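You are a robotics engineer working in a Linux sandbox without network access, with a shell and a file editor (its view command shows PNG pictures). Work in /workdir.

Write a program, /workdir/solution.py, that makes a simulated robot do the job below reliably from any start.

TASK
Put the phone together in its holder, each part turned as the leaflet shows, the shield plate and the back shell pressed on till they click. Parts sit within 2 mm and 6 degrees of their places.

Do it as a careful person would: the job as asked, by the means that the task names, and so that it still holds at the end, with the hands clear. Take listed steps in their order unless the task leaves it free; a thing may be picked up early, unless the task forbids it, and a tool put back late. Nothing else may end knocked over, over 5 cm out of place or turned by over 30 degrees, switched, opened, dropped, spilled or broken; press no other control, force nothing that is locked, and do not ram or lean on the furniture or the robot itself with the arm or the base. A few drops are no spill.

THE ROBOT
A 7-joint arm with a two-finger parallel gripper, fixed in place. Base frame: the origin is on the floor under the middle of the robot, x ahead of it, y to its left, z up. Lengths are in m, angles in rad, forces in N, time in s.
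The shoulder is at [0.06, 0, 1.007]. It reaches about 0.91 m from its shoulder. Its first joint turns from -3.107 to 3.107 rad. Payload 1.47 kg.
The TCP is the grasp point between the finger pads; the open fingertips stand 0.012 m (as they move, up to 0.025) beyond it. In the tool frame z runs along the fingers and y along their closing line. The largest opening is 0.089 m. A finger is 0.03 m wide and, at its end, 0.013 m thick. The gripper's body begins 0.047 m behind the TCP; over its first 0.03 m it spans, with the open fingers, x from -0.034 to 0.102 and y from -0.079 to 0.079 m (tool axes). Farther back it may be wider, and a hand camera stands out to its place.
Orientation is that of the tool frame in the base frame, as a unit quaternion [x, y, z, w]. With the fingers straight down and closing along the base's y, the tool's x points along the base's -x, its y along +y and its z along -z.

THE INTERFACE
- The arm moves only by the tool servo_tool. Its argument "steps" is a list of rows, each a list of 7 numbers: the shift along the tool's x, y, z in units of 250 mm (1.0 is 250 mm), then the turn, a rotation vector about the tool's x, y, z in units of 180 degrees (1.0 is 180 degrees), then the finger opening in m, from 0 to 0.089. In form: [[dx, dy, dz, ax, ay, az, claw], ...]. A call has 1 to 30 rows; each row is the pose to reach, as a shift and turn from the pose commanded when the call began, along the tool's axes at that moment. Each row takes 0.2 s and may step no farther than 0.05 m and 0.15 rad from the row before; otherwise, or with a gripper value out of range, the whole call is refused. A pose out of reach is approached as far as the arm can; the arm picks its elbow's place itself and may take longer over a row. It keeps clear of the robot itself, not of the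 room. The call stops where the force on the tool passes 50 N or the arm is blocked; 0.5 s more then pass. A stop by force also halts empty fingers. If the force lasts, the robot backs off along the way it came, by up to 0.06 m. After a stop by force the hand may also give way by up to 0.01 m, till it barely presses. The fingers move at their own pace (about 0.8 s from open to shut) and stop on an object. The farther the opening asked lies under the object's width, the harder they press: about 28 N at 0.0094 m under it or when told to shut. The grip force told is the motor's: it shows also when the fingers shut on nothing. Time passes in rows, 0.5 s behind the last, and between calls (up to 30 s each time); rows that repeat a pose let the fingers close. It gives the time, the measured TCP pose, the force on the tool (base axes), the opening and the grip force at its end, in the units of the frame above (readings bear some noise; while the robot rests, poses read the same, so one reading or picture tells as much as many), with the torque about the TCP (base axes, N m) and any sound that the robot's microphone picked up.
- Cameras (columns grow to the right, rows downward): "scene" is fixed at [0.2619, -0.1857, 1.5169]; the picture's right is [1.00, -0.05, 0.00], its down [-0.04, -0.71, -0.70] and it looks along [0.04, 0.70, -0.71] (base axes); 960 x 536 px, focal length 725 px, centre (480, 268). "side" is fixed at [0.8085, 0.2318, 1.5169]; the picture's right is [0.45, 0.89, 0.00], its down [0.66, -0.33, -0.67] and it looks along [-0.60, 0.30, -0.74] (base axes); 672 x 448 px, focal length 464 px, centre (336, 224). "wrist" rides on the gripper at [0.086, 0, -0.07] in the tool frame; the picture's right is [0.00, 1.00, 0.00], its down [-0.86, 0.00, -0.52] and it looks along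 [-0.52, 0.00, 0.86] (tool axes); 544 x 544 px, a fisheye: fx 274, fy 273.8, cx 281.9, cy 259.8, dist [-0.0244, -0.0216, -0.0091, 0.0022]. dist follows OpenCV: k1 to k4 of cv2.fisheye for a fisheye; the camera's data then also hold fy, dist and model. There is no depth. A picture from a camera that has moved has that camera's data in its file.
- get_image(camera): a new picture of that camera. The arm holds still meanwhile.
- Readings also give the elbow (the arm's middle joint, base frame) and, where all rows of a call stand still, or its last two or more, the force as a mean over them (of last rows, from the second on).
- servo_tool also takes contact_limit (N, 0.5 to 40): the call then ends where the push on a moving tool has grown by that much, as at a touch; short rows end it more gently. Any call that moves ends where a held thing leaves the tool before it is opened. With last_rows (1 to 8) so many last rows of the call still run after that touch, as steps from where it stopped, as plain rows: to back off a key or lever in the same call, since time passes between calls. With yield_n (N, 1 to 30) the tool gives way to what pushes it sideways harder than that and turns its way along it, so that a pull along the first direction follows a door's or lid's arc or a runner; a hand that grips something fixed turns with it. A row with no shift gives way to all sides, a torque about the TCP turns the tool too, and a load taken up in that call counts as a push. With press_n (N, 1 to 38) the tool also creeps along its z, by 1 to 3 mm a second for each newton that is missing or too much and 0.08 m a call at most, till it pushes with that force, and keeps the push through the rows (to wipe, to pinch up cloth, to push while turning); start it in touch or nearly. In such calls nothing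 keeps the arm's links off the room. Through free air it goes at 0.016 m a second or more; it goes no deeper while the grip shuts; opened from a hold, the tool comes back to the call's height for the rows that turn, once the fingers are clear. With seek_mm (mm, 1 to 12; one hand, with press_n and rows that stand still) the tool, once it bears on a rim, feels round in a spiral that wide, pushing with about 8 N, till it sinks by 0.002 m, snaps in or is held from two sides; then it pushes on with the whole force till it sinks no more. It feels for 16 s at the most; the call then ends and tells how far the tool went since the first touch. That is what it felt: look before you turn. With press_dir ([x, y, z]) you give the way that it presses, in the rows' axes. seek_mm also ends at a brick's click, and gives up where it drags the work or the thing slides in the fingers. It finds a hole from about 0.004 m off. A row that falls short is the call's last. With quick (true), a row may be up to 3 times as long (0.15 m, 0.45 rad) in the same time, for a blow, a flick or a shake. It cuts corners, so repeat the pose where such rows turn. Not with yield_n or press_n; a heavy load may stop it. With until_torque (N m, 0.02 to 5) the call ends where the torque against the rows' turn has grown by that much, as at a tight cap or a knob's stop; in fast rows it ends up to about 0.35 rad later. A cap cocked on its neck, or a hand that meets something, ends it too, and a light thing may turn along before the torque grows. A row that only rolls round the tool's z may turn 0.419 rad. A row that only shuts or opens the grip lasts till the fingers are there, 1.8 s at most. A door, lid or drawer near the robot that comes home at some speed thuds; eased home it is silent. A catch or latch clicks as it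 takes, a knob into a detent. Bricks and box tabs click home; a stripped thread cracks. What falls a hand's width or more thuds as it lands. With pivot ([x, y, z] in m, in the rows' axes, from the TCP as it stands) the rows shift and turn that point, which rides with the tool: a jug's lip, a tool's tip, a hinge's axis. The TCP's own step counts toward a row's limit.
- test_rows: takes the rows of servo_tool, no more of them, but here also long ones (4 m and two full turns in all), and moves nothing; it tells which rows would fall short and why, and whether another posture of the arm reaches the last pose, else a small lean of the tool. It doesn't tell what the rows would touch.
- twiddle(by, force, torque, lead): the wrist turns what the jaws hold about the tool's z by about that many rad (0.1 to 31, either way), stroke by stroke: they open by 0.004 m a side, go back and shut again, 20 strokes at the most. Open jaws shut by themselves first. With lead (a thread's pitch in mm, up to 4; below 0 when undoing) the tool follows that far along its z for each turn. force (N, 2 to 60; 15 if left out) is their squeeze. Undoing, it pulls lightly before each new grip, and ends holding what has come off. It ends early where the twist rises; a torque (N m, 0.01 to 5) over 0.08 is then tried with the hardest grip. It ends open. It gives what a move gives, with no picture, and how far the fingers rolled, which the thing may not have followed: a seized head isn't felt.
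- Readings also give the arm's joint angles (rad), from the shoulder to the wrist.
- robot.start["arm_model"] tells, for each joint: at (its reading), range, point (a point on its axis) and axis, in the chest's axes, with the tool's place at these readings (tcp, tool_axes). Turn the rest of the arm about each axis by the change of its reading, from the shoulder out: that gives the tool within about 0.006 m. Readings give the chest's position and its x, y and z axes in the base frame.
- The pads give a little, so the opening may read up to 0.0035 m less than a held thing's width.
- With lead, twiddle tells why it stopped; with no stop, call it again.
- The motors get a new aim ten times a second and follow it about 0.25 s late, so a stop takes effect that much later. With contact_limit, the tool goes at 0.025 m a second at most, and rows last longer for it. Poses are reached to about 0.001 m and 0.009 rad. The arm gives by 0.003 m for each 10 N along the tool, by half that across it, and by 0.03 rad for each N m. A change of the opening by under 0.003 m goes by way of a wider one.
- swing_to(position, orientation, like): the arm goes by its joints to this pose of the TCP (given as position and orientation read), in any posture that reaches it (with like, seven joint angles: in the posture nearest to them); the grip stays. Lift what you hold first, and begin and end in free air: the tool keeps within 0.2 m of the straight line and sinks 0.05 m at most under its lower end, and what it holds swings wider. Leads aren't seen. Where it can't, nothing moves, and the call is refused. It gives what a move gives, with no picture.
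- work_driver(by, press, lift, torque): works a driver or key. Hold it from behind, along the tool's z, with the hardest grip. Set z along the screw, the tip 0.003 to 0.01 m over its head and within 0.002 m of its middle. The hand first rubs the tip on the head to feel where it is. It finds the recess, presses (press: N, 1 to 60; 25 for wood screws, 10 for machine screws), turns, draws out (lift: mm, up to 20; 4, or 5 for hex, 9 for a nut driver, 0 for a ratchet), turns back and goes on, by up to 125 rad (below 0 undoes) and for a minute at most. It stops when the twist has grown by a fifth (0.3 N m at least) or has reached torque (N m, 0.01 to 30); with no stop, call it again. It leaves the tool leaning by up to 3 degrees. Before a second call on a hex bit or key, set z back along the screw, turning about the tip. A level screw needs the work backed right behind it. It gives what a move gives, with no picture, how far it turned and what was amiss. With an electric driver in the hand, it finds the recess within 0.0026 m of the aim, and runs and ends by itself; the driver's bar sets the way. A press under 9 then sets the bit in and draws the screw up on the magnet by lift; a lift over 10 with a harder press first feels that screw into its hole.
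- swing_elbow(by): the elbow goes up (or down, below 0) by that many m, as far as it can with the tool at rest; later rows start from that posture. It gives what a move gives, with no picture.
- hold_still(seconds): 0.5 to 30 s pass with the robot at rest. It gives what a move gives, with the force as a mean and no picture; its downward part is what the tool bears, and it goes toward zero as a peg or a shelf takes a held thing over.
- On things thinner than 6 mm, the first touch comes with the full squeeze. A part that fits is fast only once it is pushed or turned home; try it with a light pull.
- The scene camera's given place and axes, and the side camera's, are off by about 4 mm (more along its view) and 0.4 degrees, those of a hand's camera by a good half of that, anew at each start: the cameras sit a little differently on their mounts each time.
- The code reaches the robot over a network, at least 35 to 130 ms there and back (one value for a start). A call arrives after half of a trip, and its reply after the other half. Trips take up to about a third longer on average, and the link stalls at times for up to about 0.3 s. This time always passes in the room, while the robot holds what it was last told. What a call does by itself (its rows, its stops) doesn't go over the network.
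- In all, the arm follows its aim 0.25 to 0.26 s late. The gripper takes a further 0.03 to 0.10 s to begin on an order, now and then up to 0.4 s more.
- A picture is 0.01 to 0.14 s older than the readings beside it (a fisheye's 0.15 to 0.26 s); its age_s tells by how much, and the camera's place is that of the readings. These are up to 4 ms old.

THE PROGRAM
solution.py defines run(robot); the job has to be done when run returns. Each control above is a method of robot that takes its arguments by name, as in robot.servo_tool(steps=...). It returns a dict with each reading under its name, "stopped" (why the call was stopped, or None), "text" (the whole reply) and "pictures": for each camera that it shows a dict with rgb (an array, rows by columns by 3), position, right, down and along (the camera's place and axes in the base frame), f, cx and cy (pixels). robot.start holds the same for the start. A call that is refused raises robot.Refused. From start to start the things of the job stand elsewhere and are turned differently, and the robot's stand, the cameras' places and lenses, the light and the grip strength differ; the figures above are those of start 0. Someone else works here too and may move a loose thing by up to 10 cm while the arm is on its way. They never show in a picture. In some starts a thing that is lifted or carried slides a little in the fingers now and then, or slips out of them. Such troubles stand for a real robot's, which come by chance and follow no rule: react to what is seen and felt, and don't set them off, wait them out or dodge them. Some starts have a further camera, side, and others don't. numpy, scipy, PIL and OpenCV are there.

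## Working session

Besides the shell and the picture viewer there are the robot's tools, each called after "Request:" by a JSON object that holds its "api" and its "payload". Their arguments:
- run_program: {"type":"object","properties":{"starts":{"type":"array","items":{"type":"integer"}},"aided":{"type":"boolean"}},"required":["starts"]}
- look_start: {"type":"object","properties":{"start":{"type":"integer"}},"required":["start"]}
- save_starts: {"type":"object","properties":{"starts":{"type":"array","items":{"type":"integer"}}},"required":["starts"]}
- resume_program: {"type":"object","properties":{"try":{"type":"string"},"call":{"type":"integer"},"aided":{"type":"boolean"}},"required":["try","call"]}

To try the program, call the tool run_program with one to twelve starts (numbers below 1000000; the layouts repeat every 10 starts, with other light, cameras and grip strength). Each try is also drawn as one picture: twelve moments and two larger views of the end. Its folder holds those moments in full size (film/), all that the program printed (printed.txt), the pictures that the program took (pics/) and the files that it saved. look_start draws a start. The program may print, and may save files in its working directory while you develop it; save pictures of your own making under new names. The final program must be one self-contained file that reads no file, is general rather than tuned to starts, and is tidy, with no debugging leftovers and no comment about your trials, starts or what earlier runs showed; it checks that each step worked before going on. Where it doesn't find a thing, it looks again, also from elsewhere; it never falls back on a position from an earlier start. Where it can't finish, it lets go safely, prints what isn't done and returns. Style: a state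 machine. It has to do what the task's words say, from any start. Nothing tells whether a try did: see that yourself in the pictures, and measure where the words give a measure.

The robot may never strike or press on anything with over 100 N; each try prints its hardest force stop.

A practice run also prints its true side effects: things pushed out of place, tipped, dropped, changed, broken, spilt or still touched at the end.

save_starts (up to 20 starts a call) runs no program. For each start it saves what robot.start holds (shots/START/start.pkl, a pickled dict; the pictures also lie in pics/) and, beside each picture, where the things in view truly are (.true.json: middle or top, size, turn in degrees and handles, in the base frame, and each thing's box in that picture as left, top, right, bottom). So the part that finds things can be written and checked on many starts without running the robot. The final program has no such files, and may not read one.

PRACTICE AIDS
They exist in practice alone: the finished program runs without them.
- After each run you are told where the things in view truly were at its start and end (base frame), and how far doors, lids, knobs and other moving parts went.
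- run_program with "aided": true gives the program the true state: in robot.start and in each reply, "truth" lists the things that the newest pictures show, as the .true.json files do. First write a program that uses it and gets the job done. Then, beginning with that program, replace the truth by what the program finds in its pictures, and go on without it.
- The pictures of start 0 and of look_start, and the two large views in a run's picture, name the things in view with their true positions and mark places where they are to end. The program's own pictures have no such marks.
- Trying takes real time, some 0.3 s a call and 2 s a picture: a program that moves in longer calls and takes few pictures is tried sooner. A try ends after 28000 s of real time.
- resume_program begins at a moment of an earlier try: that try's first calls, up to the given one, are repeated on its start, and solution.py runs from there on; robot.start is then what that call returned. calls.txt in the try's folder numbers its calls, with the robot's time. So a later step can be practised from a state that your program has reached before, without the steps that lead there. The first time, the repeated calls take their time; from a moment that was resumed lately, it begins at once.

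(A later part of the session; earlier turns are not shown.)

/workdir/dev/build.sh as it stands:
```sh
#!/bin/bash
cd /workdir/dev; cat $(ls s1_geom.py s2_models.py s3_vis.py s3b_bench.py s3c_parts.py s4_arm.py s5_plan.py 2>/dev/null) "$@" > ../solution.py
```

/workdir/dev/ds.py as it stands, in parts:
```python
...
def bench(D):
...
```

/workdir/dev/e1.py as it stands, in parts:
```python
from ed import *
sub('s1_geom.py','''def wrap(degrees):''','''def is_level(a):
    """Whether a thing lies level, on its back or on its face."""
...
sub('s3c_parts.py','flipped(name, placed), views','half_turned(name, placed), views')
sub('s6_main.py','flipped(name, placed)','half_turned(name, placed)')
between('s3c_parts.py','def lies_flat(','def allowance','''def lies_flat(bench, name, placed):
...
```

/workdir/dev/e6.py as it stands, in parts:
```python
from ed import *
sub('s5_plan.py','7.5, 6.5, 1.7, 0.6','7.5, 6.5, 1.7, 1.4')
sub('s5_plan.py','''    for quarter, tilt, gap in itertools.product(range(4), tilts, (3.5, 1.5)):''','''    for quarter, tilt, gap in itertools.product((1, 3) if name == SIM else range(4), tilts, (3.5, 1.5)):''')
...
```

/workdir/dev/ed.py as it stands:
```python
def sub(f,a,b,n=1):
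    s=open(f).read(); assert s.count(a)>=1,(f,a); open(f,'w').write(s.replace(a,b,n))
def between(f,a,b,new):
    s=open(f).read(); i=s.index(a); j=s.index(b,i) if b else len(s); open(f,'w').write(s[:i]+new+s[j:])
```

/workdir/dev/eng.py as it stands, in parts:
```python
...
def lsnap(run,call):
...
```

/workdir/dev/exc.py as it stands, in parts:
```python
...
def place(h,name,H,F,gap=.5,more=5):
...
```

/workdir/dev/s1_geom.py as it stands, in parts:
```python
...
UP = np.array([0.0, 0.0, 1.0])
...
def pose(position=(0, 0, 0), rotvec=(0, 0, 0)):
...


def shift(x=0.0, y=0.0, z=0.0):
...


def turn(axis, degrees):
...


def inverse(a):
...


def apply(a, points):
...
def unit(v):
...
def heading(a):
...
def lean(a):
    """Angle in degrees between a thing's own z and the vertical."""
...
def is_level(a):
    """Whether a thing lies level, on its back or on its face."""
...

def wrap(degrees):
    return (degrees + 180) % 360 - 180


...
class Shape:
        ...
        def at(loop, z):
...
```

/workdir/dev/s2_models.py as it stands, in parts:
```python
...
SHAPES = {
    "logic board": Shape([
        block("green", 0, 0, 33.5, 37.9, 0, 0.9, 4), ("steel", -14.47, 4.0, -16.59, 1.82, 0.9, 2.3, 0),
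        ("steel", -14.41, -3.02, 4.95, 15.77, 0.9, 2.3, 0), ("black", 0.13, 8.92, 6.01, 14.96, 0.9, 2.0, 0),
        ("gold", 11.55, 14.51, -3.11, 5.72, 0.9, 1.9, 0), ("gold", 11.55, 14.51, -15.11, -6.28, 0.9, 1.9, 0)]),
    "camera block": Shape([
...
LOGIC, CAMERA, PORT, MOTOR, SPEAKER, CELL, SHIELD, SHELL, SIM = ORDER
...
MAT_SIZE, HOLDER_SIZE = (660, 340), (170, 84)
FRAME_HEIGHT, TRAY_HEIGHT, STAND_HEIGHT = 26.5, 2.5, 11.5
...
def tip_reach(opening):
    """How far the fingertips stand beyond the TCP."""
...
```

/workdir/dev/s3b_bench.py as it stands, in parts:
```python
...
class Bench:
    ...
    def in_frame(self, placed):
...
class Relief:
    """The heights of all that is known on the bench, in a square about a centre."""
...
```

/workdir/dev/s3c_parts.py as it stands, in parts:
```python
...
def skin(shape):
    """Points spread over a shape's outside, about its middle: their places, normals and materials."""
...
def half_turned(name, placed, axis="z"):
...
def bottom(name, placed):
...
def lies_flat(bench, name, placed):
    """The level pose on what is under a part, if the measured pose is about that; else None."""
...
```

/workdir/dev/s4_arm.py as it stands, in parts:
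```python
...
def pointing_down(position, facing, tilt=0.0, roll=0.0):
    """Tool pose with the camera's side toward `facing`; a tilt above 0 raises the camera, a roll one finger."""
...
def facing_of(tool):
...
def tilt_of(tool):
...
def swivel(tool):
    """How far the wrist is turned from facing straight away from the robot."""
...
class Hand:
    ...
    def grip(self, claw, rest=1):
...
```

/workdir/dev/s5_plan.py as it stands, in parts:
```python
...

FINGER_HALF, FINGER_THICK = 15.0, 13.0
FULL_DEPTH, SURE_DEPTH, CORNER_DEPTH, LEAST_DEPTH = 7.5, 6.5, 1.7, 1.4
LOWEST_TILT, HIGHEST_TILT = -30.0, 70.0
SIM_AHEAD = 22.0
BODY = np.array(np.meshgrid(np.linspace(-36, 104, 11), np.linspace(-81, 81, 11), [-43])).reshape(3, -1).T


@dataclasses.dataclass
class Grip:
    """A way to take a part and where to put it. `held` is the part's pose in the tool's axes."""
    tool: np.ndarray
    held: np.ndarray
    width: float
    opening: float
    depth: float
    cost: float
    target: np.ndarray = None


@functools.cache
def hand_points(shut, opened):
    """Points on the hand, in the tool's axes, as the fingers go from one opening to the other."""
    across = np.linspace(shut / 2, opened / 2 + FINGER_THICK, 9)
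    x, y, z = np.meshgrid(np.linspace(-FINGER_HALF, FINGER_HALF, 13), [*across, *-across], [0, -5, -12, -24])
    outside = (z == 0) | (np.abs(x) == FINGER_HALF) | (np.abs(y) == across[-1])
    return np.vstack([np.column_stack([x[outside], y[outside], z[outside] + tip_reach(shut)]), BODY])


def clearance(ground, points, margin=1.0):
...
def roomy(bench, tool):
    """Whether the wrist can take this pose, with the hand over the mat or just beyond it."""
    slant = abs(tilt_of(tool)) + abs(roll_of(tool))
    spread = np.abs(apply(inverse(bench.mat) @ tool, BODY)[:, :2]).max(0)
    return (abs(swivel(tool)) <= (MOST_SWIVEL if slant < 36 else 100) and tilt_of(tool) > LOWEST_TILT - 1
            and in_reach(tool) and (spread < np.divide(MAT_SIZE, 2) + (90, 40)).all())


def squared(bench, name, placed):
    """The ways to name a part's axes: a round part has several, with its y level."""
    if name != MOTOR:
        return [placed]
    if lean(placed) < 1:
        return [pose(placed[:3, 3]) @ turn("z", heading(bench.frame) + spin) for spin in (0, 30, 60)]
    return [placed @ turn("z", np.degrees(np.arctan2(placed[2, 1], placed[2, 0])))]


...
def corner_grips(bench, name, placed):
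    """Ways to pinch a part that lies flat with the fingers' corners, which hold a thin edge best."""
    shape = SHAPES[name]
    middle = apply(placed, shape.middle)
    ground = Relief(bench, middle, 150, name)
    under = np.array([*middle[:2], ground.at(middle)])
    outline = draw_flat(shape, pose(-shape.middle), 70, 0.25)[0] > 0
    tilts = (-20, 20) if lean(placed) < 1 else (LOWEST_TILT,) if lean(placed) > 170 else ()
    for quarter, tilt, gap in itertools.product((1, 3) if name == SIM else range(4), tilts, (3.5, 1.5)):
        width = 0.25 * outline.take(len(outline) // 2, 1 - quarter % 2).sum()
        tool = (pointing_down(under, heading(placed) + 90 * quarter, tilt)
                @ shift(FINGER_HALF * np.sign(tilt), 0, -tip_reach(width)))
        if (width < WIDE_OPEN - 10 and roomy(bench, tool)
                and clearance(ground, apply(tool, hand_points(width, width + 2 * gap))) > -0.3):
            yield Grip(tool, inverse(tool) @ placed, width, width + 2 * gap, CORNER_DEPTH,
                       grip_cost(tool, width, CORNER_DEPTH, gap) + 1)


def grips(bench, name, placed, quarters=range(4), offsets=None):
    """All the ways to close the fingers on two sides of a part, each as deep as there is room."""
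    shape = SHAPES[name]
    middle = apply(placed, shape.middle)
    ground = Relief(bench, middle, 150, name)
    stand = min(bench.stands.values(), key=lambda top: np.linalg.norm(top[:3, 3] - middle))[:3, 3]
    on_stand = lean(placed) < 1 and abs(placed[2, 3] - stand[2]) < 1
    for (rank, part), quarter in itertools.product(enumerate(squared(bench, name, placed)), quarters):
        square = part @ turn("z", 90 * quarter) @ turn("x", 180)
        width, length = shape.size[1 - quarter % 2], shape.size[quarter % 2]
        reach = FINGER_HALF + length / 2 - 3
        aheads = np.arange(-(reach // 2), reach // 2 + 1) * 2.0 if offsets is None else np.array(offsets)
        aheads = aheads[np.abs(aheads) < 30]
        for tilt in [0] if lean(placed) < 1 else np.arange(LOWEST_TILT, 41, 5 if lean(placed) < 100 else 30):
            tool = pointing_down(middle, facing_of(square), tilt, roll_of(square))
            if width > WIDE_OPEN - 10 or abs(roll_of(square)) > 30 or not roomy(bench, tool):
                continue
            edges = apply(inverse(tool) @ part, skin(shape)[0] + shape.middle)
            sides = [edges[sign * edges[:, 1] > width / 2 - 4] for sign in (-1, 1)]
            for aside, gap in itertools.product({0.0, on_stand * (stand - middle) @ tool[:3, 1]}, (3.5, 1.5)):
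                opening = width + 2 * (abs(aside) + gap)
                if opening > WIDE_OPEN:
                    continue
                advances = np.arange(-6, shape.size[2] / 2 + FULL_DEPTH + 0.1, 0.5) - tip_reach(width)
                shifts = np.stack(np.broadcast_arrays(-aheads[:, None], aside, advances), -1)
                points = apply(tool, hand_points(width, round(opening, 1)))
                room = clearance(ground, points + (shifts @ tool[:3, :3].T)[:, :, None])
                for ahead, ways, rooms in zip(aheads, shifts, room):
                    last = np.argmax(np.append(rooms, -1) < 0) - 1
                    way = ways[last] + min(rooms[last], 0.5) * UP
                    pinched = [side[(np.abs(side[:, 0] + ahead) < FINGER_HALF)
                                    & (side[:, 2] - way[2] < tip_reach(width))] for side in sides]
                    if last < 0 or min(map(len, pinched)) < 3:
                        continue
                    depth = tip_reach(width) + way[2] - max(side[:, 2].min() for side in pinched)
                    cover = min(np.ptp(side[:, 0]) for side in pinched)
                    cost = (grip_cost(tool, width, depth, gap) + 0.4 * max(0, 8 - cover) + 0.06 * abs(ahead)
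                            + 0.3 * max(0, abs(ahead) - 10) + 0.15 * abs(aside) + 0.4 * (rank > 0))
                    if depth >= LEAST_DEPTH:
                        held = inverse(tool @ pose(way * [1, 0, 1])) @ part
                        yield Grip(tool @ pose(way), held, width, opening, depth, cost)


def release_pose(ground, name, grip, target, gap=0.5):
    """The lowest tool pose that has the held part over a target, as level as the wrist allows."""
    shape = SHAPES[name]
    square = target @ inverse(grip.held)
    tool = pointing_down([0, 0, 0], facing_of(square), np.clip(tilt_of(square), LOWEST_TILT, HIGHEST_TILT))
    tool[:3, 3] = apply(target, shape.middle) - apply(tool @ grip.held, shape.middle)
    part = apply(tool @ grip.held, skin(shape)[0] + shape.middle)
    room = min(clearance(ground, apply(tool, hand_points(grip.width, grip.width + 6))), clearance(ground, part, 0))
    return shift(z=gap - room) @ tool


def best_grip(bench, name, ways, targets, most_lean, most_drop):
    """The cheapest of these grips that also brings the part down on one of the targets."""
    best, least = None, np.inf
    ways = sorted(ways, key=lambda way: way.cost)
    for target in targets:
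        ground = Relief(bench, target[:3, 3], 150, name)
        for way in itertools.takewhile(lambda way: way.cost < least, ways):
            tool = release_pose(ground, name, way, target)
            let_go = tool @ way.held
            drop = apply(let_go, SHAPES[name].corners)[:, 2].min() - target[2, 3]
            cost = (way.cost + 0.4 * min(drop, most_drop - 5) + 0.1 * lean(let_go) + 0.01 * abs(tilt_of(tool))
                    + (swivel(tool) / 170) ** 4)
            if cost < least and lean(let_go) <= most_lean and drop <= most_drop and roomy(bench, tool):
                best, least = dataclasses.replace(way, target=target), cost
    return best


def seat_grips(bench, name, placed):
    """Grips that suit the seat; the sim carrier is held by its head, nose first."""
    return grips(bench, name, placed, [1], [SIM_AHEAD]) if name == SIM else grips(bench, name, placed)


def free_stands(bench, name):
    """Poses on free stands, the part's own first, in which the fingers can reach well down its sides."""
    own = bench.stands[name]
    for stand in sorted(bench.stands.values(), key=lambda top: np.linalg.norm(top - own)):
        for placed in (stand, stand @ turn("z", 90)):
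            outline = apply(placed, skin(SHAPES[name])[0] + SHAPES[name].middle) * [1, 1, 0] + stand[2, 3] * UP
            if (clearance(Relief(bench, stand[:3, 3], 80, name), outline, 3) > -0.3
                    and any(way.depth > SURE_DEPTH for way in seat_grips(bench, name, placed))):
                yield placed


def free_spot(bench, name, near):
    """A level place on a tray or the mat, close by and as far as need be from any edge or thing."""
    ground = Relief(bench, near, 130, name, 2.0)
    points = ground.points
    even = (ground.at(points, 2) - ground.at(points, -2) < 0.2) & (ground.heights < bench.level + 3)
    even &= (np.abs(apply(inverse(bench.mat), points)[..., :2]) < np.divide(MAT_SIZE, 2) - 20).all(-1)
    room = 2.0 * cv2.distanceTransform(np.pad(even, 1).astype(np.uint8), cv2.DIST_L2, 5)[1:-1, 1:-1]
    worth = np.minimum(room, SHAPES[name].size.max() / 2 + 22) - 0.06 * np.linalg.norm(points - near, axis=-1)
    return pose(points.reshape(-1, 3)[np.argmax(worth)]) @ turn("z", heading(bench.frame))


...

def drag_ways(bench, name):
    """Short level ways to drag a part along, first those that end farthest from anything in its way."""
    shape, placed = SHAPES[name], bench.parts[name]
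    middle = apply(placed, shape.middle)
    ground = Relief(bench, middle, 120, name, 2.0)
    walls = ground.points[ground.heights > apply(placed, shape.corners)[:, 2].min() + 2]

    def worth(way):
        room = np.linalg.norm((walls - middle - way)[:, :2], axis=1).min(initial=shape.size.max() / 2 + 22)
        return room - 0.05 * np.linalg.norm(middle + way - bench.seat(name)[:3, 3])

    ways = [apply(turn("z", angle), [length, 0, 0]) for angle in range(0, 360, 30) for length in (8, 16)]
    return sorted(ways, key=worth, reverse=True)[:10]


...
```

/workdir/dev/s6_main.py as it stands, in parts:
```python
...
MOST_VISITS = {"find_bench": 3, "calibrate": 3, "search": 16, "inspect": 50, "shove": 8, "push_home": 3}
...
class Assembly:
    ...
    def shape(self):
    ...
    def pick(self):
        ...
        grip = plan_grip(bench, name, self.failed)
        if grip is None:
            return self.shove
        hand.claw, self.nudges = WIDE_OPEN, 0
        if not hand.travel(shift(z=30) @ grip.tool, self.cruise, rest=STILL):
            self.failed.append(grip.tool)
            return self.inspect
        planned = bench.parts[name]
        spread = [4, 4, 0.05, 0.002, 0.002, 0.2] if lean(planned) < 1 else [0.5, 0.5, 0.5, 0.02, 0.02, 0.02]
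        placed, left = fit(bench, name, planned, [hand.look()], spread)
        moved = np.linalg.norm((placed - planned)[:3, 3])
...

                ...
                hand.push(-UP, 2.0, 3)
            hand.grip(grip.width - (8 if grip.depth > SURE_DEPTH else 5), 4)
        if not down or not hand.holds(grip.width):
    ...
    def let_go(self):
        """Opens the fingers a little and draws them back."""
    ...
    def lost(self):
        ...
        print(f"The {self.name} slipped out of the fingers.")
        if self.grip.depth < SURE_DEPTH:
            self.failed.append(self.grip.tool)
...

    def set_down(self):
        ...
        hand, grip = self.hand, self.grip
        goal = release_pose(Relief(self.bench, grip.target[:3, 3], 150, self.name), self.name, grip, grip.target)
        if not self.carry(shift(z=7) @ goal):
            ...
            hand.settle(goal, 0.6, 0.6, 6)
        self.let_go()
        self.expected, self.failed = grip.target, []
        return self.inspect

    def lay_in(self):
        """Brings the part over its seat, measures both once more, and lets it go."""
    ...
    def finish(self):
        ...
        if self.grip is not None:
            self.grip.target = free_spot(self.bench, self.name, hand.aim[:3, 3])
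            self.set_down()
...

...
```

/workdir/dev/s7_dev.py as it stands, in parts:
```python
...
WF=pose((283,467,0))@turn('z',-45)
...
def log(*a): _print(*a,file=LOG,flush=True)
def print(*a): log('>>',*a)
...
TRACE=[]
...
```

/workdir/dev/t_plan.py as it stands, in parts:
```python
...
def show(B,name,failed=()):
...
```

```bash
cd /workdir/dev; export OMP_NUM_THREADS=1; cat > e2.py <<'E'
from ed import *
f='s5_plan.py'
between(f,'FINGER_HALF, FINGER_THICK','@functools.cache','''FINGER_HALF, FINGER_THICK = 15.0, 13.0
FULL_DEPTH, CORNER_DEPTH, LEAST_DEPTH = 7.5, 1.7, 1.4
LOWEST_TILT, HIGHEST_TILT = -30.0, 70.0
SIM_AHEAD = 22.0
# How far the fingertips reach below the small, thick parts, which would tumble if they fell far.
STOUT = {MOTOR: 2.0, CAMERA: 3.0}
PALM = np.array(np.meshgrid(np.linspace(-36, 104, 11), np.linspace(-81, 81, 11), [-43])).reshape(3, -1).T
WRIST = np.array([apply(turn("z", angle), [48, 0, z]) for angle in range(90, 271, 20) for z in (-62, -85, -110, -140)])


@dataclasses.dataclass
class Grip:
    """A way to take a part and where to put it. `held` is the part's pose in the tool's axes."""
    tool: np.ndarray
    held: np.ndarray
    width: float
    opening: float
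    depth: float
    cost: float
    firm: bool = False
    target: np.ndarray = None


''')
sub(f,'z[outside] + tip_reach(shut)]), BODY])','z[outside] + tip_reach(shut)]), PALM, WRIST])')
sub(f,'@ tool, BODY)','@ tool, PALM)')
sub(f,'''    if lean(placed) < 1:
        return [pose(placed[:3, 3]) @ turn("z", heading(bench.frame) + spin) for spin in (0, 30, 60)]
''','''    if is_level(placed):
        return [turned_to(placed, heading(bench.frame) + spin) for spin in (0, 30, 60)]
''')
sub('s1_geom.py','def wrap(degrees):','''def turned_to(a, degrees):
    """The pose turned about the vertical through its origin to that heading."""
    return pose(a[:3, 3]) @ turn("z", degrees - heading(a)) @ pose(-a[:3, 3]) @ a


def wrap(degrees):''')
sub(f,'''(LOWEST_TILT,) if lean(placed) > 170 else ()''','''(LOWEST_TILT,) if is_level(placed) else ()''')
sub(f,'''    on_stand = lean(placed) < 1 and abs(placed[2, 3] - stand[2]) < 1
''','''    on_stand = is_level(placed) and abs(bottom(name, placed) - stand[2]) < 1
    underhang = STOUT.get(name, FULL_DEPTH)
''')
sub(f,'5 if lean(placed) < 100 else 30)','5 if lean(placed) < 120 else 15)')
sub(f,'shape.size[2] / 2 + FULL_DEPTH + 0.1, 0.5)','shape.size[2] / 2 + underhang + 0.1, 0.5)')
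sub(f,'yield Grip(tool @ pose(way), held, width, opening, depth, cost)','''firm = depth > min(FULL_DEPTH, shape.size[2] + underhang) - 1
                        yield Grip(tool @ pose(way), held, width, opening, depth, cost, firm)''')
between(f,'def best_grip(','def seat_grips','''def best_grip(bench, name, ways, targets, most_lean, most_drop):
    """The cheapest of these grips that also brings the part down on one of the targets, which share a place."""
    best, least = None, np.inf
    ways = sorted(ways, key=lambda way: way.cost)
    ground = Relief(bench, targets[0][:3, 3], 180, name)
    for target in targets:
        for way in itertools.takewhile(lambda way: way.cost < least, ways):
            tool = release_tool(name, way, target)
            askew = lean(inverse(target) @ tool @ way.held)
            if askew <= most_lean and roomy(bench, tool):
                drop = bottom(name, release_pose(ground, name, way, target) @ way.held) - bottom(name, target)
                cost = (way.cost + 0.4 * min(drop, most_drop - 5) + 0.1 * askew + 0.01 * abs(tilt_of(tool))
                        + (swivel(tool) / 170) ** 4)
                if cost < least and drop <= most_drop:
                    best, least = dataclasses.replace(way, target=target), cost
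    return best


''')
between(f,'def release_pose(','def best_grip','''def release_tool(name, grip, target):
    """The tool pose that has the held part's middle at a target's, with the part as square as the wrist allows."""
    square, middle = target @ inverse(grip.held), SHAPES[name].middle
    tool = pointing_down([0, 0, 0], facing_of(square), np.clip(tilt_of(square), LOWEST_TILT, HIGHEST_TILT))
    return pose(apply(target, middle) - apply(tool @ grip.held, middle)) @ tool


def release_pose(ground, name, grip, target, gap=0.5):
    """That pose, raised or lowered till the hand or the part is just clear of the ground."""
    tool = release_tool(name, grip, target)
    part = apply(tool @ grip.held, skin(SHAPES[name])[0] + SHAPES[name].middle)
    room = min(clearance(ground, apply(tool, hand_points(grip.width, grip.width + 6))), clearance(ground, part, 0))
    return shift(z=gap - room) @ tool


''')
sub(f,'any(way.depth > SURE_DEPTH for way','any(way.firm for way')
between(f,'def free_spot(','def drag_ways','''def free_spots(bench, name, near):
    """Level places on a tray or the mat, as far as need be from any edge or thing; the closer ones first."""
    ground = Relief(bench, near, 220, name, 2.0)
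    points = ground.points
    even = (ground.at(points, 2) - ground.at(points, -2) < 0.2) & (ground.heights < bench.level + 3)
    even &= (np.abs(apply(inverse(bench.mat), points)[..., :2]) < np.divide(MAT_SIZE, 2) - 30).all(-1)
    room = 2.0 * cv2.distanceTransform(np.pad(even, 1).astype(np.uint8), cv2.DIST_L2, 5)[1:-1, 1:-1]
    worth = np.minimum(room, SHAPES[name].size.max() / 2 + 22) - 0.06 * np.linalg.norm(points - near, axis=-1)
    for _ in range(6):
        spot = points.reshape(-1, 3)[np.argmax(worth)]
        worth[np.linalg.norm(points - spot, axis=-1) < 45] = -np.inf
        yield pose(spot) @ turn("z", heading(bench.frame))


def plan_grip(bench, name, failed=()):
    """The next move with a part: to its seat if it can be held well, else to a stand, else toward lying on its back."""
    def untried(ways):
        return [way for way in ways if all(np.abs(way.tool - tool)[:3, :3].max() > 0.15 for tool in failed)]

    def all_round(spot):
        return [spot @ turn("z", angle) for angle in range(0, 360, 15)]

    def choices():
        placed, seat = bench.parts[name], [bench.seat(name)]
        near = name != SIM and bench.in_frame(placed)
        direct = untried(seat_grips(bench, name, placed)) if lean(placed) < (30 if near else 1) else []
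        yield [way for way in direct if near or way.firm], seat, 3, 20
        ways = untried([*grips(bench, name, placed), *corner_grips(bench, name, placed)])
        for stand in free_stands(bench, name) if ways and lean(placed) < 60 else []:
            yield ways, [stand], 3, 6
        yield direct, seat, 3, 20
        spots = list(free_spots(bench, name, placed[:3, 3]))
        if name in STOUT:
            for spot in spots:
                yield ways, all_round(spot), 100, 7
            if lean(placed) > 120 and bottom(name, placed) < bench.level + STAND_HEIGHT - 1:
                for stand in free_stands(bench, name):
                    yield ways, [half_turned(name, stand, axis) for axis in "xy"], 3, 6
        for spot in spots:
            yield ways, all_round(spot), 88, 30

    return next(filter(None, (best_grip(bench, name, *choice) for choice in choices())), None)


''')
m='s6_main.py'
sub(m,'8 if grip.depth > SURE_DEPTH else 5','8 if grip.firm else 5')
sub(m,'if self.grip.depth < SURE_DEPTH:','if not self.grip.firm:')
sub(m,'free_spot(self.bench, self.name, hand.aim[:3, 3])','next(free_spots(self.bench, self.name, hand.aim[:3, 3]))')
sub(m,'0.002, 0.002, 0.2] if lean(planned) < 1 else','0.002, 0.002, 0.2] if is_level(planned) else')
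sub(m,'''        self.let_go()
        self.expected, self.failed = grip.target, []
        return self.inspect

    def lay_in''','''        released = hand.pose @ grip.held
        self.let_go()
        self.expected, self.failed = released if lean(released) > 85 else grip.target, []
        return self.inspect

    def lay_in''')
sub(m,"grip.target[:3, 3], 150, self.name), self.name","grip.target[:3, 3], 180, self.name), self.name")
E
python e2.py; cat > t_n.py <<'E'
from t_plan import *
def show2(B,n):
    g=show(B,n)
    if g:
        t=release_pose(Relief(B,g.target[:3,3],180,n),n,g,g.target); lg=t@g.held
        print(f'      release sw{swivel(t):.0f} t{tilt_of(t):.0f} lean{lean(lg):.0f} drop{bottom(n,lg)-bottom(n,g.target):.1f} firm {g.firm}')
        return g,lg
    return None,None
def chain(B,n):
    for k in range(6):
        g,lg=show2(B,n)
        if g is None or B.in_frame(g.target): return
        L=lean(lg); sh=SHAPES[n]
        if 72<L<108 and n in STOUT:
            ax=unit(np.cross(lg[:3,2],UP)); P=pose(rotvec=ax*np.radians(L-90))@pose(-lg[:3,3])@lg; P=pose(apply(lg,sh.middle)-apply(P,sh.middle))@P
            pts=apply(P,skin(sh)[0]+sh.middle); B.parts[n]=shift(z=g.target[2,3]-pts[:,2].min())@P
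        else: B.parts[n]=g.target
if __name__=='__main__':
  for run,call,n in (('046_start157',690,MOTOR),('046_start157',471,MOTOR),('043_start137',1664,SIM),('043_start137',986,SHIELD),('046_start158',362,MOTOR)):
    B,d=lsnap(run,call); P=B.parts[n]; L=lies_flat(B,n,P); B.parts[n]=P if L is None else L
    print('---',run); chain(B,n)
  B,d=lsnap('047_start153',971); B.parts[CAMERA]=half_turned(CAMERA,pose(apply(WF,[-190,55,744.5]))@turn('z',-30),'x'); print('--- cam'); chain(B,CAMERA)
E
python t_n.py
```

```text
--- 046_start157
coin motor (75.0,72.9,45.7|-97/180) f180 t0 r-0 a-0 w10 d3.5 o7 c3.7> (-249.7,-100.4,57.2|0/180) 24.0s
      release sw43 t-0 lean180 drop0.5 firm False
coin motor (-249.7,-100.4,57.2|0/180) f180 t-30 r-0 a-4 w10 d5.2 o7 c3.3> (-218.6,-91.9,44.7|60/0) 42.6s
      release sw-77 t70 lean80 drop6.9 firm True
coin motor (-219.4,-93.4,49.6|163/90) f60 t-5 r-0 a-8 w10 d7.7 o7 c3.3> (-218.0,-92.0,44.7|-120/0) 13.0s
      release sw-76 t70 lean15 drop5.9 firm True
coin motor (-218.0,-92.0,44.7|-120/0) f180 t0 r-0 a0 w10 d3.5 o7 c3.7> (-249.7,-100.4,53.7|0/0) 1.8s
      release sw43 t-0 lean0 drop0.5 firm False
coin motor (-249.7,-100.4,53.7|0/0) f90 t0 r-0 a0 w10 d5.7 o7 c2.3> (52.2,19.1,72.0|-0/0) 1.4s
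      release sw-13 t-0 lean0 drop7.2 firm True
--- 046_start157
coin motor (-239.3,-99.9,48.2|86/180) f180 t0 r-0 a8 w10 d3.5 o7 c4.1> (-249.7,-100.4,57.2|0/180) 8.3s
      release sw43 t-0 lean180 drop0.5 firm False
coin motor (-249.7,-100.4,57.2|0/180) f180 t-30 r-0 a-4 w10 d5.2 o7 c3.3> (-218.6,-91.9,44.7|60/0) 35.6s
      release sw-77 t70 lean80 drop6.9 firm True
coin motor (-219.4,-93.4,49.6|163/90) f60 t-5 r-0 a-8 w10 d7.7 o7 c3.3> (-218.0,-92.0,44.7|-120/0) 11.1s
      release sw-76 t70 lean15 drop5.9 firm True
coin motor (-218.0,-92.0,44.7|-120/0) f180 t0 r-0 a0 w10 d3.5 o7 c3.7> (-249.7,-100.4,53.7|0/0) 1.7s
      release sw43 t-0 lean0 drop0.5 firm False
coin motor (-249.7,-100.4,53.7|0/0) f90 t0 r-0 a0 w10 d5.7 o7 c2.3> (52.2,19.1,72.0|-0/0) 1.5s
      release sw-13 t-0 lean0 drop7.2 firm True
--- 043_start137
sim carrier (-88.5,-123.5,43.6|1/180) f-179 t-30 r-0 a12 w27 d2.0 o7 c11.2> (-88.5,-123.5,41.6|60/0) 4.8s
      release sw-69 t70 lean80 drop18.6 firm False
sim carrier (-88.5,-123.5,41.6|60/0) f150 t0 r-0 a0 w17 d2.0 o7 c7.1> (-165.5,-101.4,53.1|0/0) 0.7s
      release sw-41 t-0 lean0 drop0.5 firm False
sim carrier (-165.5,-101.4,53.1|0/0) f90 t0 r-0 a22 w17 d10.3 o7 c6.9> (-45.8,-18.7,69.6|0/0) 0.2s
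      release sw-26 t0 lean0 drop17.7 firm True
--- 043_start137
shield plate (205.3,-44.2,54.0|-1/20) None 1.6s
--- 046_start158
coin motor (-251.4,-84.6,48.5|80/180) f90 t0 r-0 a-6 w10 d3.5 o7 c4.0> (-249.7,-100.1,57.5|0/180) 12.8s
      release sw-47 t0 lean180 drop0.5 firm False
coin motor (-249.7,-100.1,57.5|0/180) f180 t-30 r-0 a-4 w10 d5.2 o7 c3.3> (-222.8,-81.7,45.0|60/0) 34.5s
      release sw-76 t70 lean80 drop6.9 firm True
coin motor (-223.7,-83.2,50.0|-12/90) f60 t-5 r-0 a-8 w10 d7.7 o7 c3.3> (-222.3,-81.8,45.0|-120/0) 10.3s
      release sw-76 t70 lean15 drop5.1 firm True
coin motor (-222.3,-81.8,45.0|-120/0) f180 t0 r-0 a0 w10 d3.5 o7 c3.7> (-249.7,-100.1,54.0|0/0) 1.0s
      release sw43 t0 lean0 drop0.5 firm False
coin motor (-249.7,-100.1,54.0|0/0) f90 t0 r0 a-0 w10 d5.7 o7 c2.3> (52.2,19.0,72.3|-0/0) 1.1s
      release sw-13 t-0 lean0 drop7.2 firm True
--- cam
camera block (-190.0,55.0,49.7|15/180) f-165 t-30 r-0 a6 w11 d6.5 o7 c2.7> (-214.0,-76.5,44.0|60/0) 1.7s
      release sw-76 t70 lean80 drop6.7 firm True
camera block (-215.3,-78.8,56.7|3/90) f60 t-30 r-0 a-6 w11 d14.3 o7 c1.6> (-215.3,-78.8,44.0|-165/0) 10.1s
      release sw63 t60 lean0 drop7.0 firm True
camera block (-215.3,-78.8,44.0|-165/0) f15 t0 r-0 a0 w11 d5.2 o7 c2.9> (-165.4,39.7,53.0|0/0) 0.7s
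      release sw57 t-0 lean0 drop0.5 firm False
camera block (-165.4,39.7,53.0|0/0) f-180 t0 r-0 a-0 w11 d8.6 o7 c0.8> (-44.8,19.9,69.9|0/0) 0.7s
      release sw67 t0 lean0 drop9.8 firm True
```

```bash
cd /workdir/dev; export OMP_NUM_THREADS=1; cat > e3.py <<'E'
from ed import *
f='s5_plan.py'
between(f,'def best_grip(','def seat_grips','''def best_grip(bench, name, ways, targets, most_lean, most_drop):
    """The cheapest of these grips that also brings the part down on one of the targets, which differ only in turn."""
    floor = bottom(name, targets[0])
    ground = Relief(bench, targets[0][:3, 3], 180, name)
    best, least = None, np.inf
    for way in itertools.takewhile(lambda way: way.cost < least, sorted(ways, key=lambda way: way.cost)):
        tool = release_tool(name, way, targets[0])
        askew = lean(inverse(targets[0]) @ tool @ way.held)
        underhang = bottom(name, tool @ way.held) - apply(tool, hand_points(way.width, way.width))[:, 2].min()
        if askew > most_lean or bench.level + underhang - floor > most_drop:
            continue
        for target in targets:
            tool = release_pose(ground, name, way, target)
            drop = bottom(name, tool @ way.held) - floor
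            cost = (way.cost + 0.4 * min(drop, most_drop - 5) + 0.1 * askew + 0.01 * abs(tilt_of(tool))
                    + (swivel(tool) / 170) ** 4)
            if cost < least and drop <= most_drop and roomy(bench, tool):
                best, least = dataclasses.replace(way, target=target), cost
    return best


''')
sub(f,'sides = [edges[sign * edges[:, 1] > width / 2 - 4] for','sides = [edges[sign * edges[:, 1] > width / 2 - (0.3 if name == MOTOR else 4)] for')
E
python e3.py; python t_n.py; python -m cProfile -s cumtime t_n.py | head -60 | tail -22 | cut -c1-130
```

```text
--- 046_start157
coin motor (75.0,72.9,45.7|-97/180) f180 t0 r-0 a-0 w10 d3.3 o7 c6.4> (-249.7,-100.4,57.2|0/180) 2.6s
      release sw43 t-0 lean180 drop0.5 firm False
coin motor (-249.7,-100.4,57.2|0/180) f180 t-30 r-0 a-4 w10 d3.1 o7 c6.7> (-218.6,-91.9,44.7|60/0) 10.9s
      release sw-77 t70 lean80 drop6.9 firm False
coin motor (-219.4,-93.4,49.6|163/90) f60 t0 r-0 a-6 w10 d4.8 o7 c5.3> (-218.0,-92.0,44.7|-135/0) 5.1s
      release sw-91 t70 lean20 drop7.0 firm True
coin motor (-218.0,-92.0,44.7|-135/0) f180 t0 r-0 a0 w10 d3.3 o7 c6.4> (-249.7,-100.4,53.7|0/0) 1.4s
      release sw43 t-0 lean0 drop0.5 firm False
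coin motor (-249.7,-100.4,53.7|0/0) f90 t0 r-0 a0 w10 d5.5 o7 c5.0> (52.2,19.1,72.0|-0/0) 1.4s
      release sw-13 t-0 lean0 drop7.2 firm True
--- 046_start157
coin motor (-239.3,-99.9,48.2|86/180) f180 t0 r-0 a8 w10 d3.3 o7 c6.9> (-249.7,-100.4,57.2|0/180) 3.1s
      release sw43 t-0 lean180 drop0.5 firm False
coin motor (-249.7,-100.4,57.2|0/180) f180 t-30 r-0 a-4 w10 d3.1 o7 c6.7> (-218.6,-91.9,44.7|60/0) 12.9s
      release sw-77 t70 lean80 drop6.9 firm False
coin motor (-219.4,-93.4,49.6|163/90) f60 t0 r-0 a-6 w10 d4.8 o7 c5.3> (-218.0,-92.0,44.7|-135/0) 6.2s
      release sw-91 t70 lean20 drop7.0 firm True
coin motor (-218.0,-92.0,44.7|-135/0) f180 t0 r-0 a0 w10 d3.3 o7 c6.4> (-249.7,-100.4,53.7|0/0) 1.4s
      release sw43 t-0 lean0 drop0.5 firm False
coin motor (-249.7,-100.4,53.7|0/0) f90 t0 r-0 a0 w10 d5.5 o7 c5.0> (52.2,19.1,72.0|-0/0) 1.6s
      release sw-13 t-0 lean0 drop7.2 firm True
--- 043_start137
sim carrier (-88.5,-123.5,43.6|1/180) f-179 t-30 r-0 a12 w27 d2.0 o7 c11.2> (-88.5,-123.5,41.6|60/0) 2.4s
      release sw-69 t70 lean80 drop18.6 firm False
sim carrier (-88.5,-123.5,41.6|60/0) f150 t0 r-0 a0 w17 d2.0 o7 c7.1> (-165.5,-101.4,53.1|0/0) 0.7s
      release sw-41 t-0 lean0 drop0.5 firm False
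sim carrier (-165.5,-101.4,53.1|0/0) f90 t0 r-0 a22 w17 d10.3 o7 c6.9> (-45.8,-18.7,69.6|0/0) 0.2s
      release sw-26 t0 lean0 drop17.7 firm True
--- 043_start137
shield plate (205.3,-44.2,54.0|-1/20) None 1.5s
--- 046_start158
coin motor (-251.4,-84.6,48.5|80/180) f90 t0 r-0 a-6 w10 d3.3 o7 c6.7> (-249.7,-100.1,57.5|0/180) 2.8s
      release sw-47 t0 lean180 drop0.5 firm False
coin motor (-249.7,-100.1,57.5|0/180) f180 t-30 r-0 a-4 w10 d3.1 o7 c6.7> (-222.8,-81.7,45.0|60/0) 12.7s
      release sw-76 t70 lean80 drop6.9 firm False
coin motor (-223.7,-83.2,50.0|-12/90) f60 t0 r-0 a-6 w10 d4.8 o7 c5.3> (-222.3,-81.8,45.0|-120/0) 5.8s
      release sw-76 t70 lean20 drop7.0 firm True
coin motor (-222.3,-81.8,45.0|-120/0) f180 t0 r-0 a0 w10 d3.3 o7 c6.4> (-249.7,-100.1,54.0|0/0) 1.4s
      release sw43 t0 lean0 drop0.5 firm False
coin motor (-249.7,-100.1,54.0|0/0) f90 t0 r0 a-0 w10 d5.5 o7 c5.0> (52.2,19.0,72.3|-0/0) 1.4s
      release sw-13 t-0 lean0 drop7.2 firm True
--- cam
camera block (-190.0,55.0,49.7|15/180) f-165 t-30 r-0 a6 w11 d6.5 o7 c2.7> (-214.0,-76.5,44.0|60/0) 1.6s
      release sw-76 t70 lean80 drop6.7 firm True
camera block (-215.3,-78.8,56.7|3/90) f60 t-30 r-0 a-6 w11 d14.3 o7 c1.6> (-215.3,-78.8,44.0|-165/0) 10.0s
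      release sw63 t60 lean0 drop7.0 firm True
camera block (-215.3,-78.8,44.0|-165/0) f15 t0 r-0 a0 w11 d5.2 o7 c2.9> (-165.4,39.7,53.0|0/0) 0.9s
      release sw57 t-0 lean0 drop0.5 firm False
camera block (-165.4,39.7,53.0|0/0) f-180 t0 r-0 a-0 w11 d8.6 o7 c0.8> (-44.8,19.9,69.9|0/0) 0.9s
      release sw67 t0 lean0 drop9.8 firm True
coin motor (-222.3,-81.8,45.0|-120/0) f180 t0 r-0 a0 w10 d3.3 o7 c6.4> (-249.7,-100.1,54.0|0/0) 1.4s
      release sw43 t0 lean0 drop0.5 firm False
coin motor (-249.7,-100.1,54.0|0/0) f90 t0 r0 a-0 w10 d5.5 o7 c5.0> (52.2,19.0,72.3|-0/0) 1.6s
      release sw-13 t-0 lean0 drop7.2 firm True
--- cam
camera block (-190.0,55.0,49.7|15/180) f-165 t-30 r-0 a6 w11 d6.5 o7 c2.7> (-214.0,-76.5,44.0|60/0) 1.7s
      release sw-76 t70 lean80 drop6.7 firm True
camera block (-215.3,-78.8,56.7|3/90) f60 t-30 r-0 a-6 w11 d14.3 o7 c1.6> (-215.3,-78.8,44.0|-165/0) 12.7s
      release sw63 t60 lean0 drop7.0 firm True
camera block (-215.3,-78.8,44.0|-165/0) f15 t0 r-0 a0 w11 d5.2 o7 c2.9> (-165.4,39.7,53.0|0/0) 1.0s
      release sw57 t-0 lean0 drop0.5 firm False
camera block (-165.4,39.7,53.0|0/0) f-180 t0 r-0 a-0 w11 d8.6 o7 c0.8> (-44.8,19.9,69.9|0/0) 1.0s
      release sw67 t0 lean0 drop9.8 firm True
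         12862941 function calls (12847736 primitive calls) in 112.987 seconds

   Ordered by: cumulative time

   ncalls  tottime  percall  cumtime  percall filename:lineno(function)
    397/1    0.008    0.000  113.040  113.040 {built-in method builtins.exec}
        1    0.001    0.001  113.040  113.040 t_n.py:1(<module>)
        6    0.001    0.000  111.753   18.625 t_n.py:9(chain)
       23    0.012    0.001  111.748    4.859 t_n.py:2(show2)
```

```bash
cd /workdir/dev; export OMP_NUM_THREADS=1; cat > x8.py <<'E'
import random
SMALL=[CAMERA,MOTOR,SIM]
def hook(A):
    G=globals(); S={'on':True}
    plan,finish,next_part,shove=G['plan_grip'],A.finish,A.next_part,A.shove
    A.left=list(SMALL)
    def plan2(B,n,failed=()):
        if not S['on']: return plan(B,n,failed)
        P=B.parts[n]
        if lean(P)>150: return None
        B.parts[n]=half_turned(n,P,'x'); g=plan(B,n,failed); B.parts[n]=P
        if g: g.held=half_turned(n,g.held,'x'); g.target=half_turned(n,g.target,'x')
        return g
    G['plan_grip']=plan2
    def next2():
        if S['on'] and not A.left:
            S['on']=False; A.left=list(SMALL); A.bench.parts={}; A.visits.clear(); TRACE.append('\n'); S['report']=True; log('======== JOB'); return A.survey
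        if S.pop('report',0): TRACE.append(' '.join(n[:3]+':'+(f'{lean(A.bench.parts[n]):.0f}' if n in A.bench.parts else '?') for n in SMALL))
        return next_part()
    def skip():
        if not A.left or A.grip is not None: return finish()
        TRACE.append('<<FAIL>>'); A.left.pop(0); return A.next_part
    def shove2():
        if S['on'] and lean(A.bench.parts[A.name])>150: A.left.pop(0); return A.next_part
        return shove()
    for k,f in(('next_part',next2),('finish',skip),('shove',shove2)): f.__name__=k; setattr(A,k,f)
    MOST_VISITS['search']=4
E
./build.sh s6_main.py s7_dev.py x8.py
```

```text
(no output)
```

Request:
{"api": "run_program", "payload": {"starts": [160,163,165,166]}}

```text
start 160: the program ran to its end; ended at 2040 s after 1090 calls; force stops 0; side effects: none; picture: runs/048_start160/film.png
truly, at the start (base frame, m): logic board middle [0.143, 0.658, 0.753], turned -49.0 degrees; camera block middle [0.187, 0.601, 0.751], turned -46.0 degrees; port board middle [0.086, 0.616, 0.755], turned -34.0 degrees; coin motor middle [0.094, 0.557, 0.747], turned -21.0 degrees; small loudspeaker middle [0.144, 0.578, 0.752], turned -66.0 degrees; pouch cell middle [0.341, 0.236, 0.756], turned -45.0 degrees; sim carrier middle [0.075, 0.518, 0.746], turned -43.0 degrees; shield plate middle [0.41, 0.303, 0.755], turned -44.0 degrees; back shell middle [0.471, 0.366, 0.756], turned -45.0 degrees; empty phone frame middle [0.283, 0.467, 0.772], turned -45.0 degrees
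truly, at the end (base frame, m): logic board middle [0.145, 0.656, 0.753], turned -45.0 degrees; camera block middle [0.265, 0.513, 0.774], turned 135.0 degrees; port board middle [0.086, 0.616, 0.755], turned -34.0 degrees; coin motor middle [0.333, 0.444, 0.774], turned -163.0 degrees; small loudspeaker middle [0.14, 0.584, 0.746], turned -77.0 degrees; pouch cell middle [0.341, 0.236, 0.756], turned -45.0 degrees; sim carrier middle [0.188, 0.45, 0.743], turned -180.0 degrees; shield plate middle [0.41, 0.303, 0.755], turned -44.0 degrees; back shell middle [0.471, 0.366, 0.756], turned -45.0 degrees; empty phone frame middle [0.283, 0.467, 0.772], turned -45.0 degrees; leaflet middle [0.418, 0.727, 0.873], turned -59.0 degrees
<find_bench><calibrate><survey>|cam:ipsipsipsip|coi:ipsipsipipsips<lost>ip|sim:ip<shove>ip<back_off>ipsipsip
<survey>cam:? coi:0 sim:?|cam:ipsipsipsipli|coi:ipsipsipsipli|sim:i<search>ip<back_off>ip<shove>ip<back_off>ip<shove>ip<back_off>ip<shove>ip<back_off>ips<lost>ip<shove>ip<back_off>ip<back_off>ip<shove>ipip<back_off>ips<lost>ip<shove>i<<FAIL>>|Non:<finish> OK [] cpu 349

start 163: the program ran to its end; ended at 3065 s after 1593 calls; force stops 0; side effects: none; picture: runs/048_start163/film.png
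truly, at the start (base frame, m): logic board middle [0.142, 0.649, 0.752], turned -64.0 degrees; camera block middle [0.185, 0.601, 0.748], turned -49.0 degrees; port board middle [0.083, 0.62, 0.755], turned -45.0 degrees; coin motor middle [0.058, 0.576, 0.747], turned -46.0 degrees; small loudspeaker middle [0.123, 0.557, 0.751], turned -7.0 degrees; pouch cell middle [0.343, 0.23, 0.756], turned -50.0 degrees; sim carrier middle [0.095, 0.512, 0.755], turned -45.0 degrees; shield plate middle [0.405, 0.299, 0.755], turned -45.0 degrees; back shell middle [0.472, 0.366, 0.756], turned -45.0 degrees; empty phone frame middle [0.283, 0.467, 0.772], turned -45.0 degrees
truly, at the end (base frame, m): logic board middle [0.142, 0.649, 0.752], turned -64.0 degrees; camera block middle [0.182, 0.624, 0.753], turned -45.0 degrees; port board middle [0.083, 0.62, 0.755], turned -45.0 degrees; coin motor middle [0.027, 0.582, 0.747], turned -80.0 degrees; small loudspeaker middle [0.123, 0.557, 0.751], turned -7.0 degrees; pouch cell middle [0.343, 0.23, 0.756], turned -50.0 degrees; sim carrier middle [0.083, 0.523, 0.746], turned -42.0 degrees; shield plate middle [0.405, 0.299, 0.755], turned -45.0 degrees; back shell middle [0.472, 0.366, 0.756], turned -45.0 degrees; empty phone frame middle [0.283, 0.467, 0.772], turned -45.0 degrees; leaflet middle [0.396, 0.731, 0.873], turned -54.0 degrees; black box file middle [0.226, 0.99, 0.92], turned -45.0 degrees
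<find_bench><calibrate><survey>|cam:ip<back_off>ipsip<back_off>ip<back_off>ip<back_off>ip<back_off>ip<back_off>ip<back_off>ipip<back_off>ipipipipipip<back_off>i<<FAIL>>|coi:ip<back_off>ip<back_off>ip<back_off>ip<back_off>ip<back_off>ip<back_off>ipsip<shove>i<search><search><search><search><<FAIL>>|sim:ipsip
<survey>cam:23 coi:49 sim:180|cam:ipsip<back_off>ip<back_off>ip<back_off>ip<back_off>ipip<back_off>ip<back_off>ip<back_off>ip<back_off>ip<back_off>ip<back_off>ipipipipi<<FAIL>>|coi:ipipipi<search><search><search><search><<FAIL>>|sim:ipsip<back_off>ip<back_off>ipsip<back_off>ip<back_off>ip<back_off>ip<back_off>ip<back_off>ip<back_off>ip<back_off>ip<back_off>ip<back_off>ip<shove>ipip<back_off>i<<FAIL>>|Non:<finish> OK [] cpu 550

start 165: the program ran to its end; ended at 1793 s after 999 calls; force stops 0; side effects: none; picture: runs/048_start165/film.png
truly, at the start (base frame, m): logic board middle [0.144, 0.661, 0.754], turned -44.0 degrees; camera block middle [0.175, 0.59, 0.748], turned -39.0 degrees; port board middle [0.081, 0.618, 0.755], turned -40.0 degrees; coin motor middle [0.077, 0.559, 0.747], turned -68.0 degrees; small loudspeaker middle [0.133, 0.57, 0.751], turned -45.0 degrees; pouch cell middle [0.341, 0.236, 0.756], turned -45.0 degrees; sim carrier middle [0.095, 0.512, 0.755], turned -45.0 degrees; shield plate middle [0.402, 0.294, 0.755], turned -42.0 degrees; back shell middle [0.469, 0.37, 0.756], turned -46.0 degrees; empty phone frame middle [0.283, 0.467, 0.772], turned -45.0 degrees; leaflet middle [0.487, 0.664, 0.873], turned -37.0 degrees
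truly, at the end (base frame, m): logic board middle [0.144, 0.661, 0.754], turned -44.0 degrees; camera block middle [0.266, 0.512, 0.774], turned 135.0 degrees; port board middle [0.081, 0.618, 0.755], turned -40.0 degrees; coin motor middle [0.333, 0.444, 0.774], turned -134.0 degrees; small loudspeaker middle [0.133, 0.57, 0.751], turned -45.0 degrees; pouch cell middle [0.347, 0.232, 0.756], turned -43.0 degrees; sim carrier middle [0.238, 0.486, 0.771], turned -45.0 degrees; shield plate middle [0.402, 0.294, 0.755], turned -42.0 degrees; back shell middle [0.469, 0.37, 0.756], turned -46.0 degrees; empty phone frame middle [0.283, 0.467, 0.772], turned -45.0 degrees; leaflet middle [0.487, 0.664, 0.873], turned -37.0 degrees
<find_bench><calibrate><survey>|cam:ipsipsip|coi:ipsipsipsipsip|sim:ipsip
<survey>cam:152 coi:180 sim:30|cam:ipsipsip<back_off>ipsipsipli|coi:ipsipsipsipsipli|sim:i<search><search>ips<lost>ip<shove>ips<lost>ip<shove>ips<lost>ip<shove>ips<lost>ip<shove>ipsipsip<insert><push_home>|Non:<finish> OK [] cpu 267

start 166: the program ran to its end; ended at 1403 s after 727 calls; force stops 0; side effects: none; picture: runs/048_start166/film.png
truly, at the start (base frame, m): logic board middle [0.134, 0.672, 0.755], turned -45.0 degrees; camera block middle [0.125, 0.603, 0.748], turned -36.0 degrees; port board middle [0.082, 0.62, 0.755], turned -45.0 degrees; coin motor middle [0.035, 0.573, 0.756], turned -45.0 degrees; small loudspeaker middle [0.179, 0.622, 0.751], turned -41.0 degrees; pouch cell middle [0.34, 0.242, 0.756], turned -42.0 degrees; sim carrier middle [0.08, 0.564, 0.746], turned -52.0 degrees; shield plate middle [0.416, 0.297, 0.755], turned -43.0 degrees; back shell middle [0.471, 0.366, 0.756], turned -45.0 degrees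; empty phone frame middle [0.283, 0.467, 0.772], turned -45.0 degrees
truly, at the end (base frame, m): logic board middle [0.134, 0.672, 0.755], turned -45.0 degrees; camera block middle [0.122, 0.607, 0.751], turned 14.0 degrees; port board middle [0.082, 0.62, 0.755], turned -45.0 degrees; coin motor middle [0.334, 0.444, 0.774], turned -78.0 degrees; small loudspeaker middle [0.179, 0.622, 0.751], turned -41.0 degrees; pouch cell middle [0.34, 0.242, 0.756], turned -42.0 degrees; sim carrier middle [0.238, 0.487, 0.771], turned -45.0 degrees; shield plate middle [0.416, 0.297, 0.755], turned -43.0 degrees; back shell middle [0.471, 0.366, 0.756], turned -45.0 degrees; empty phone frame middle [0.283, 0.467, 0.772], turned -45.0 degrees; leaflet middle [0.449, 0.667, 0.873], turned -46.0 degrees
<find_bench><calibrate><survey>|cam:ipsipsip|coi:ips<lost>ips<lost>ipsipsipsip|sim:ip<back_off>ipsip
<survey>cam:? coi:? sim:180|cam:i<search><search><search><search><<FAIL>>|coi:i<search>ipsipsip<back_off>ip<back_off>ipsipli|sim:ipsipsip<insert><push_home>|Non:<finish> OK [] cpu 264
```

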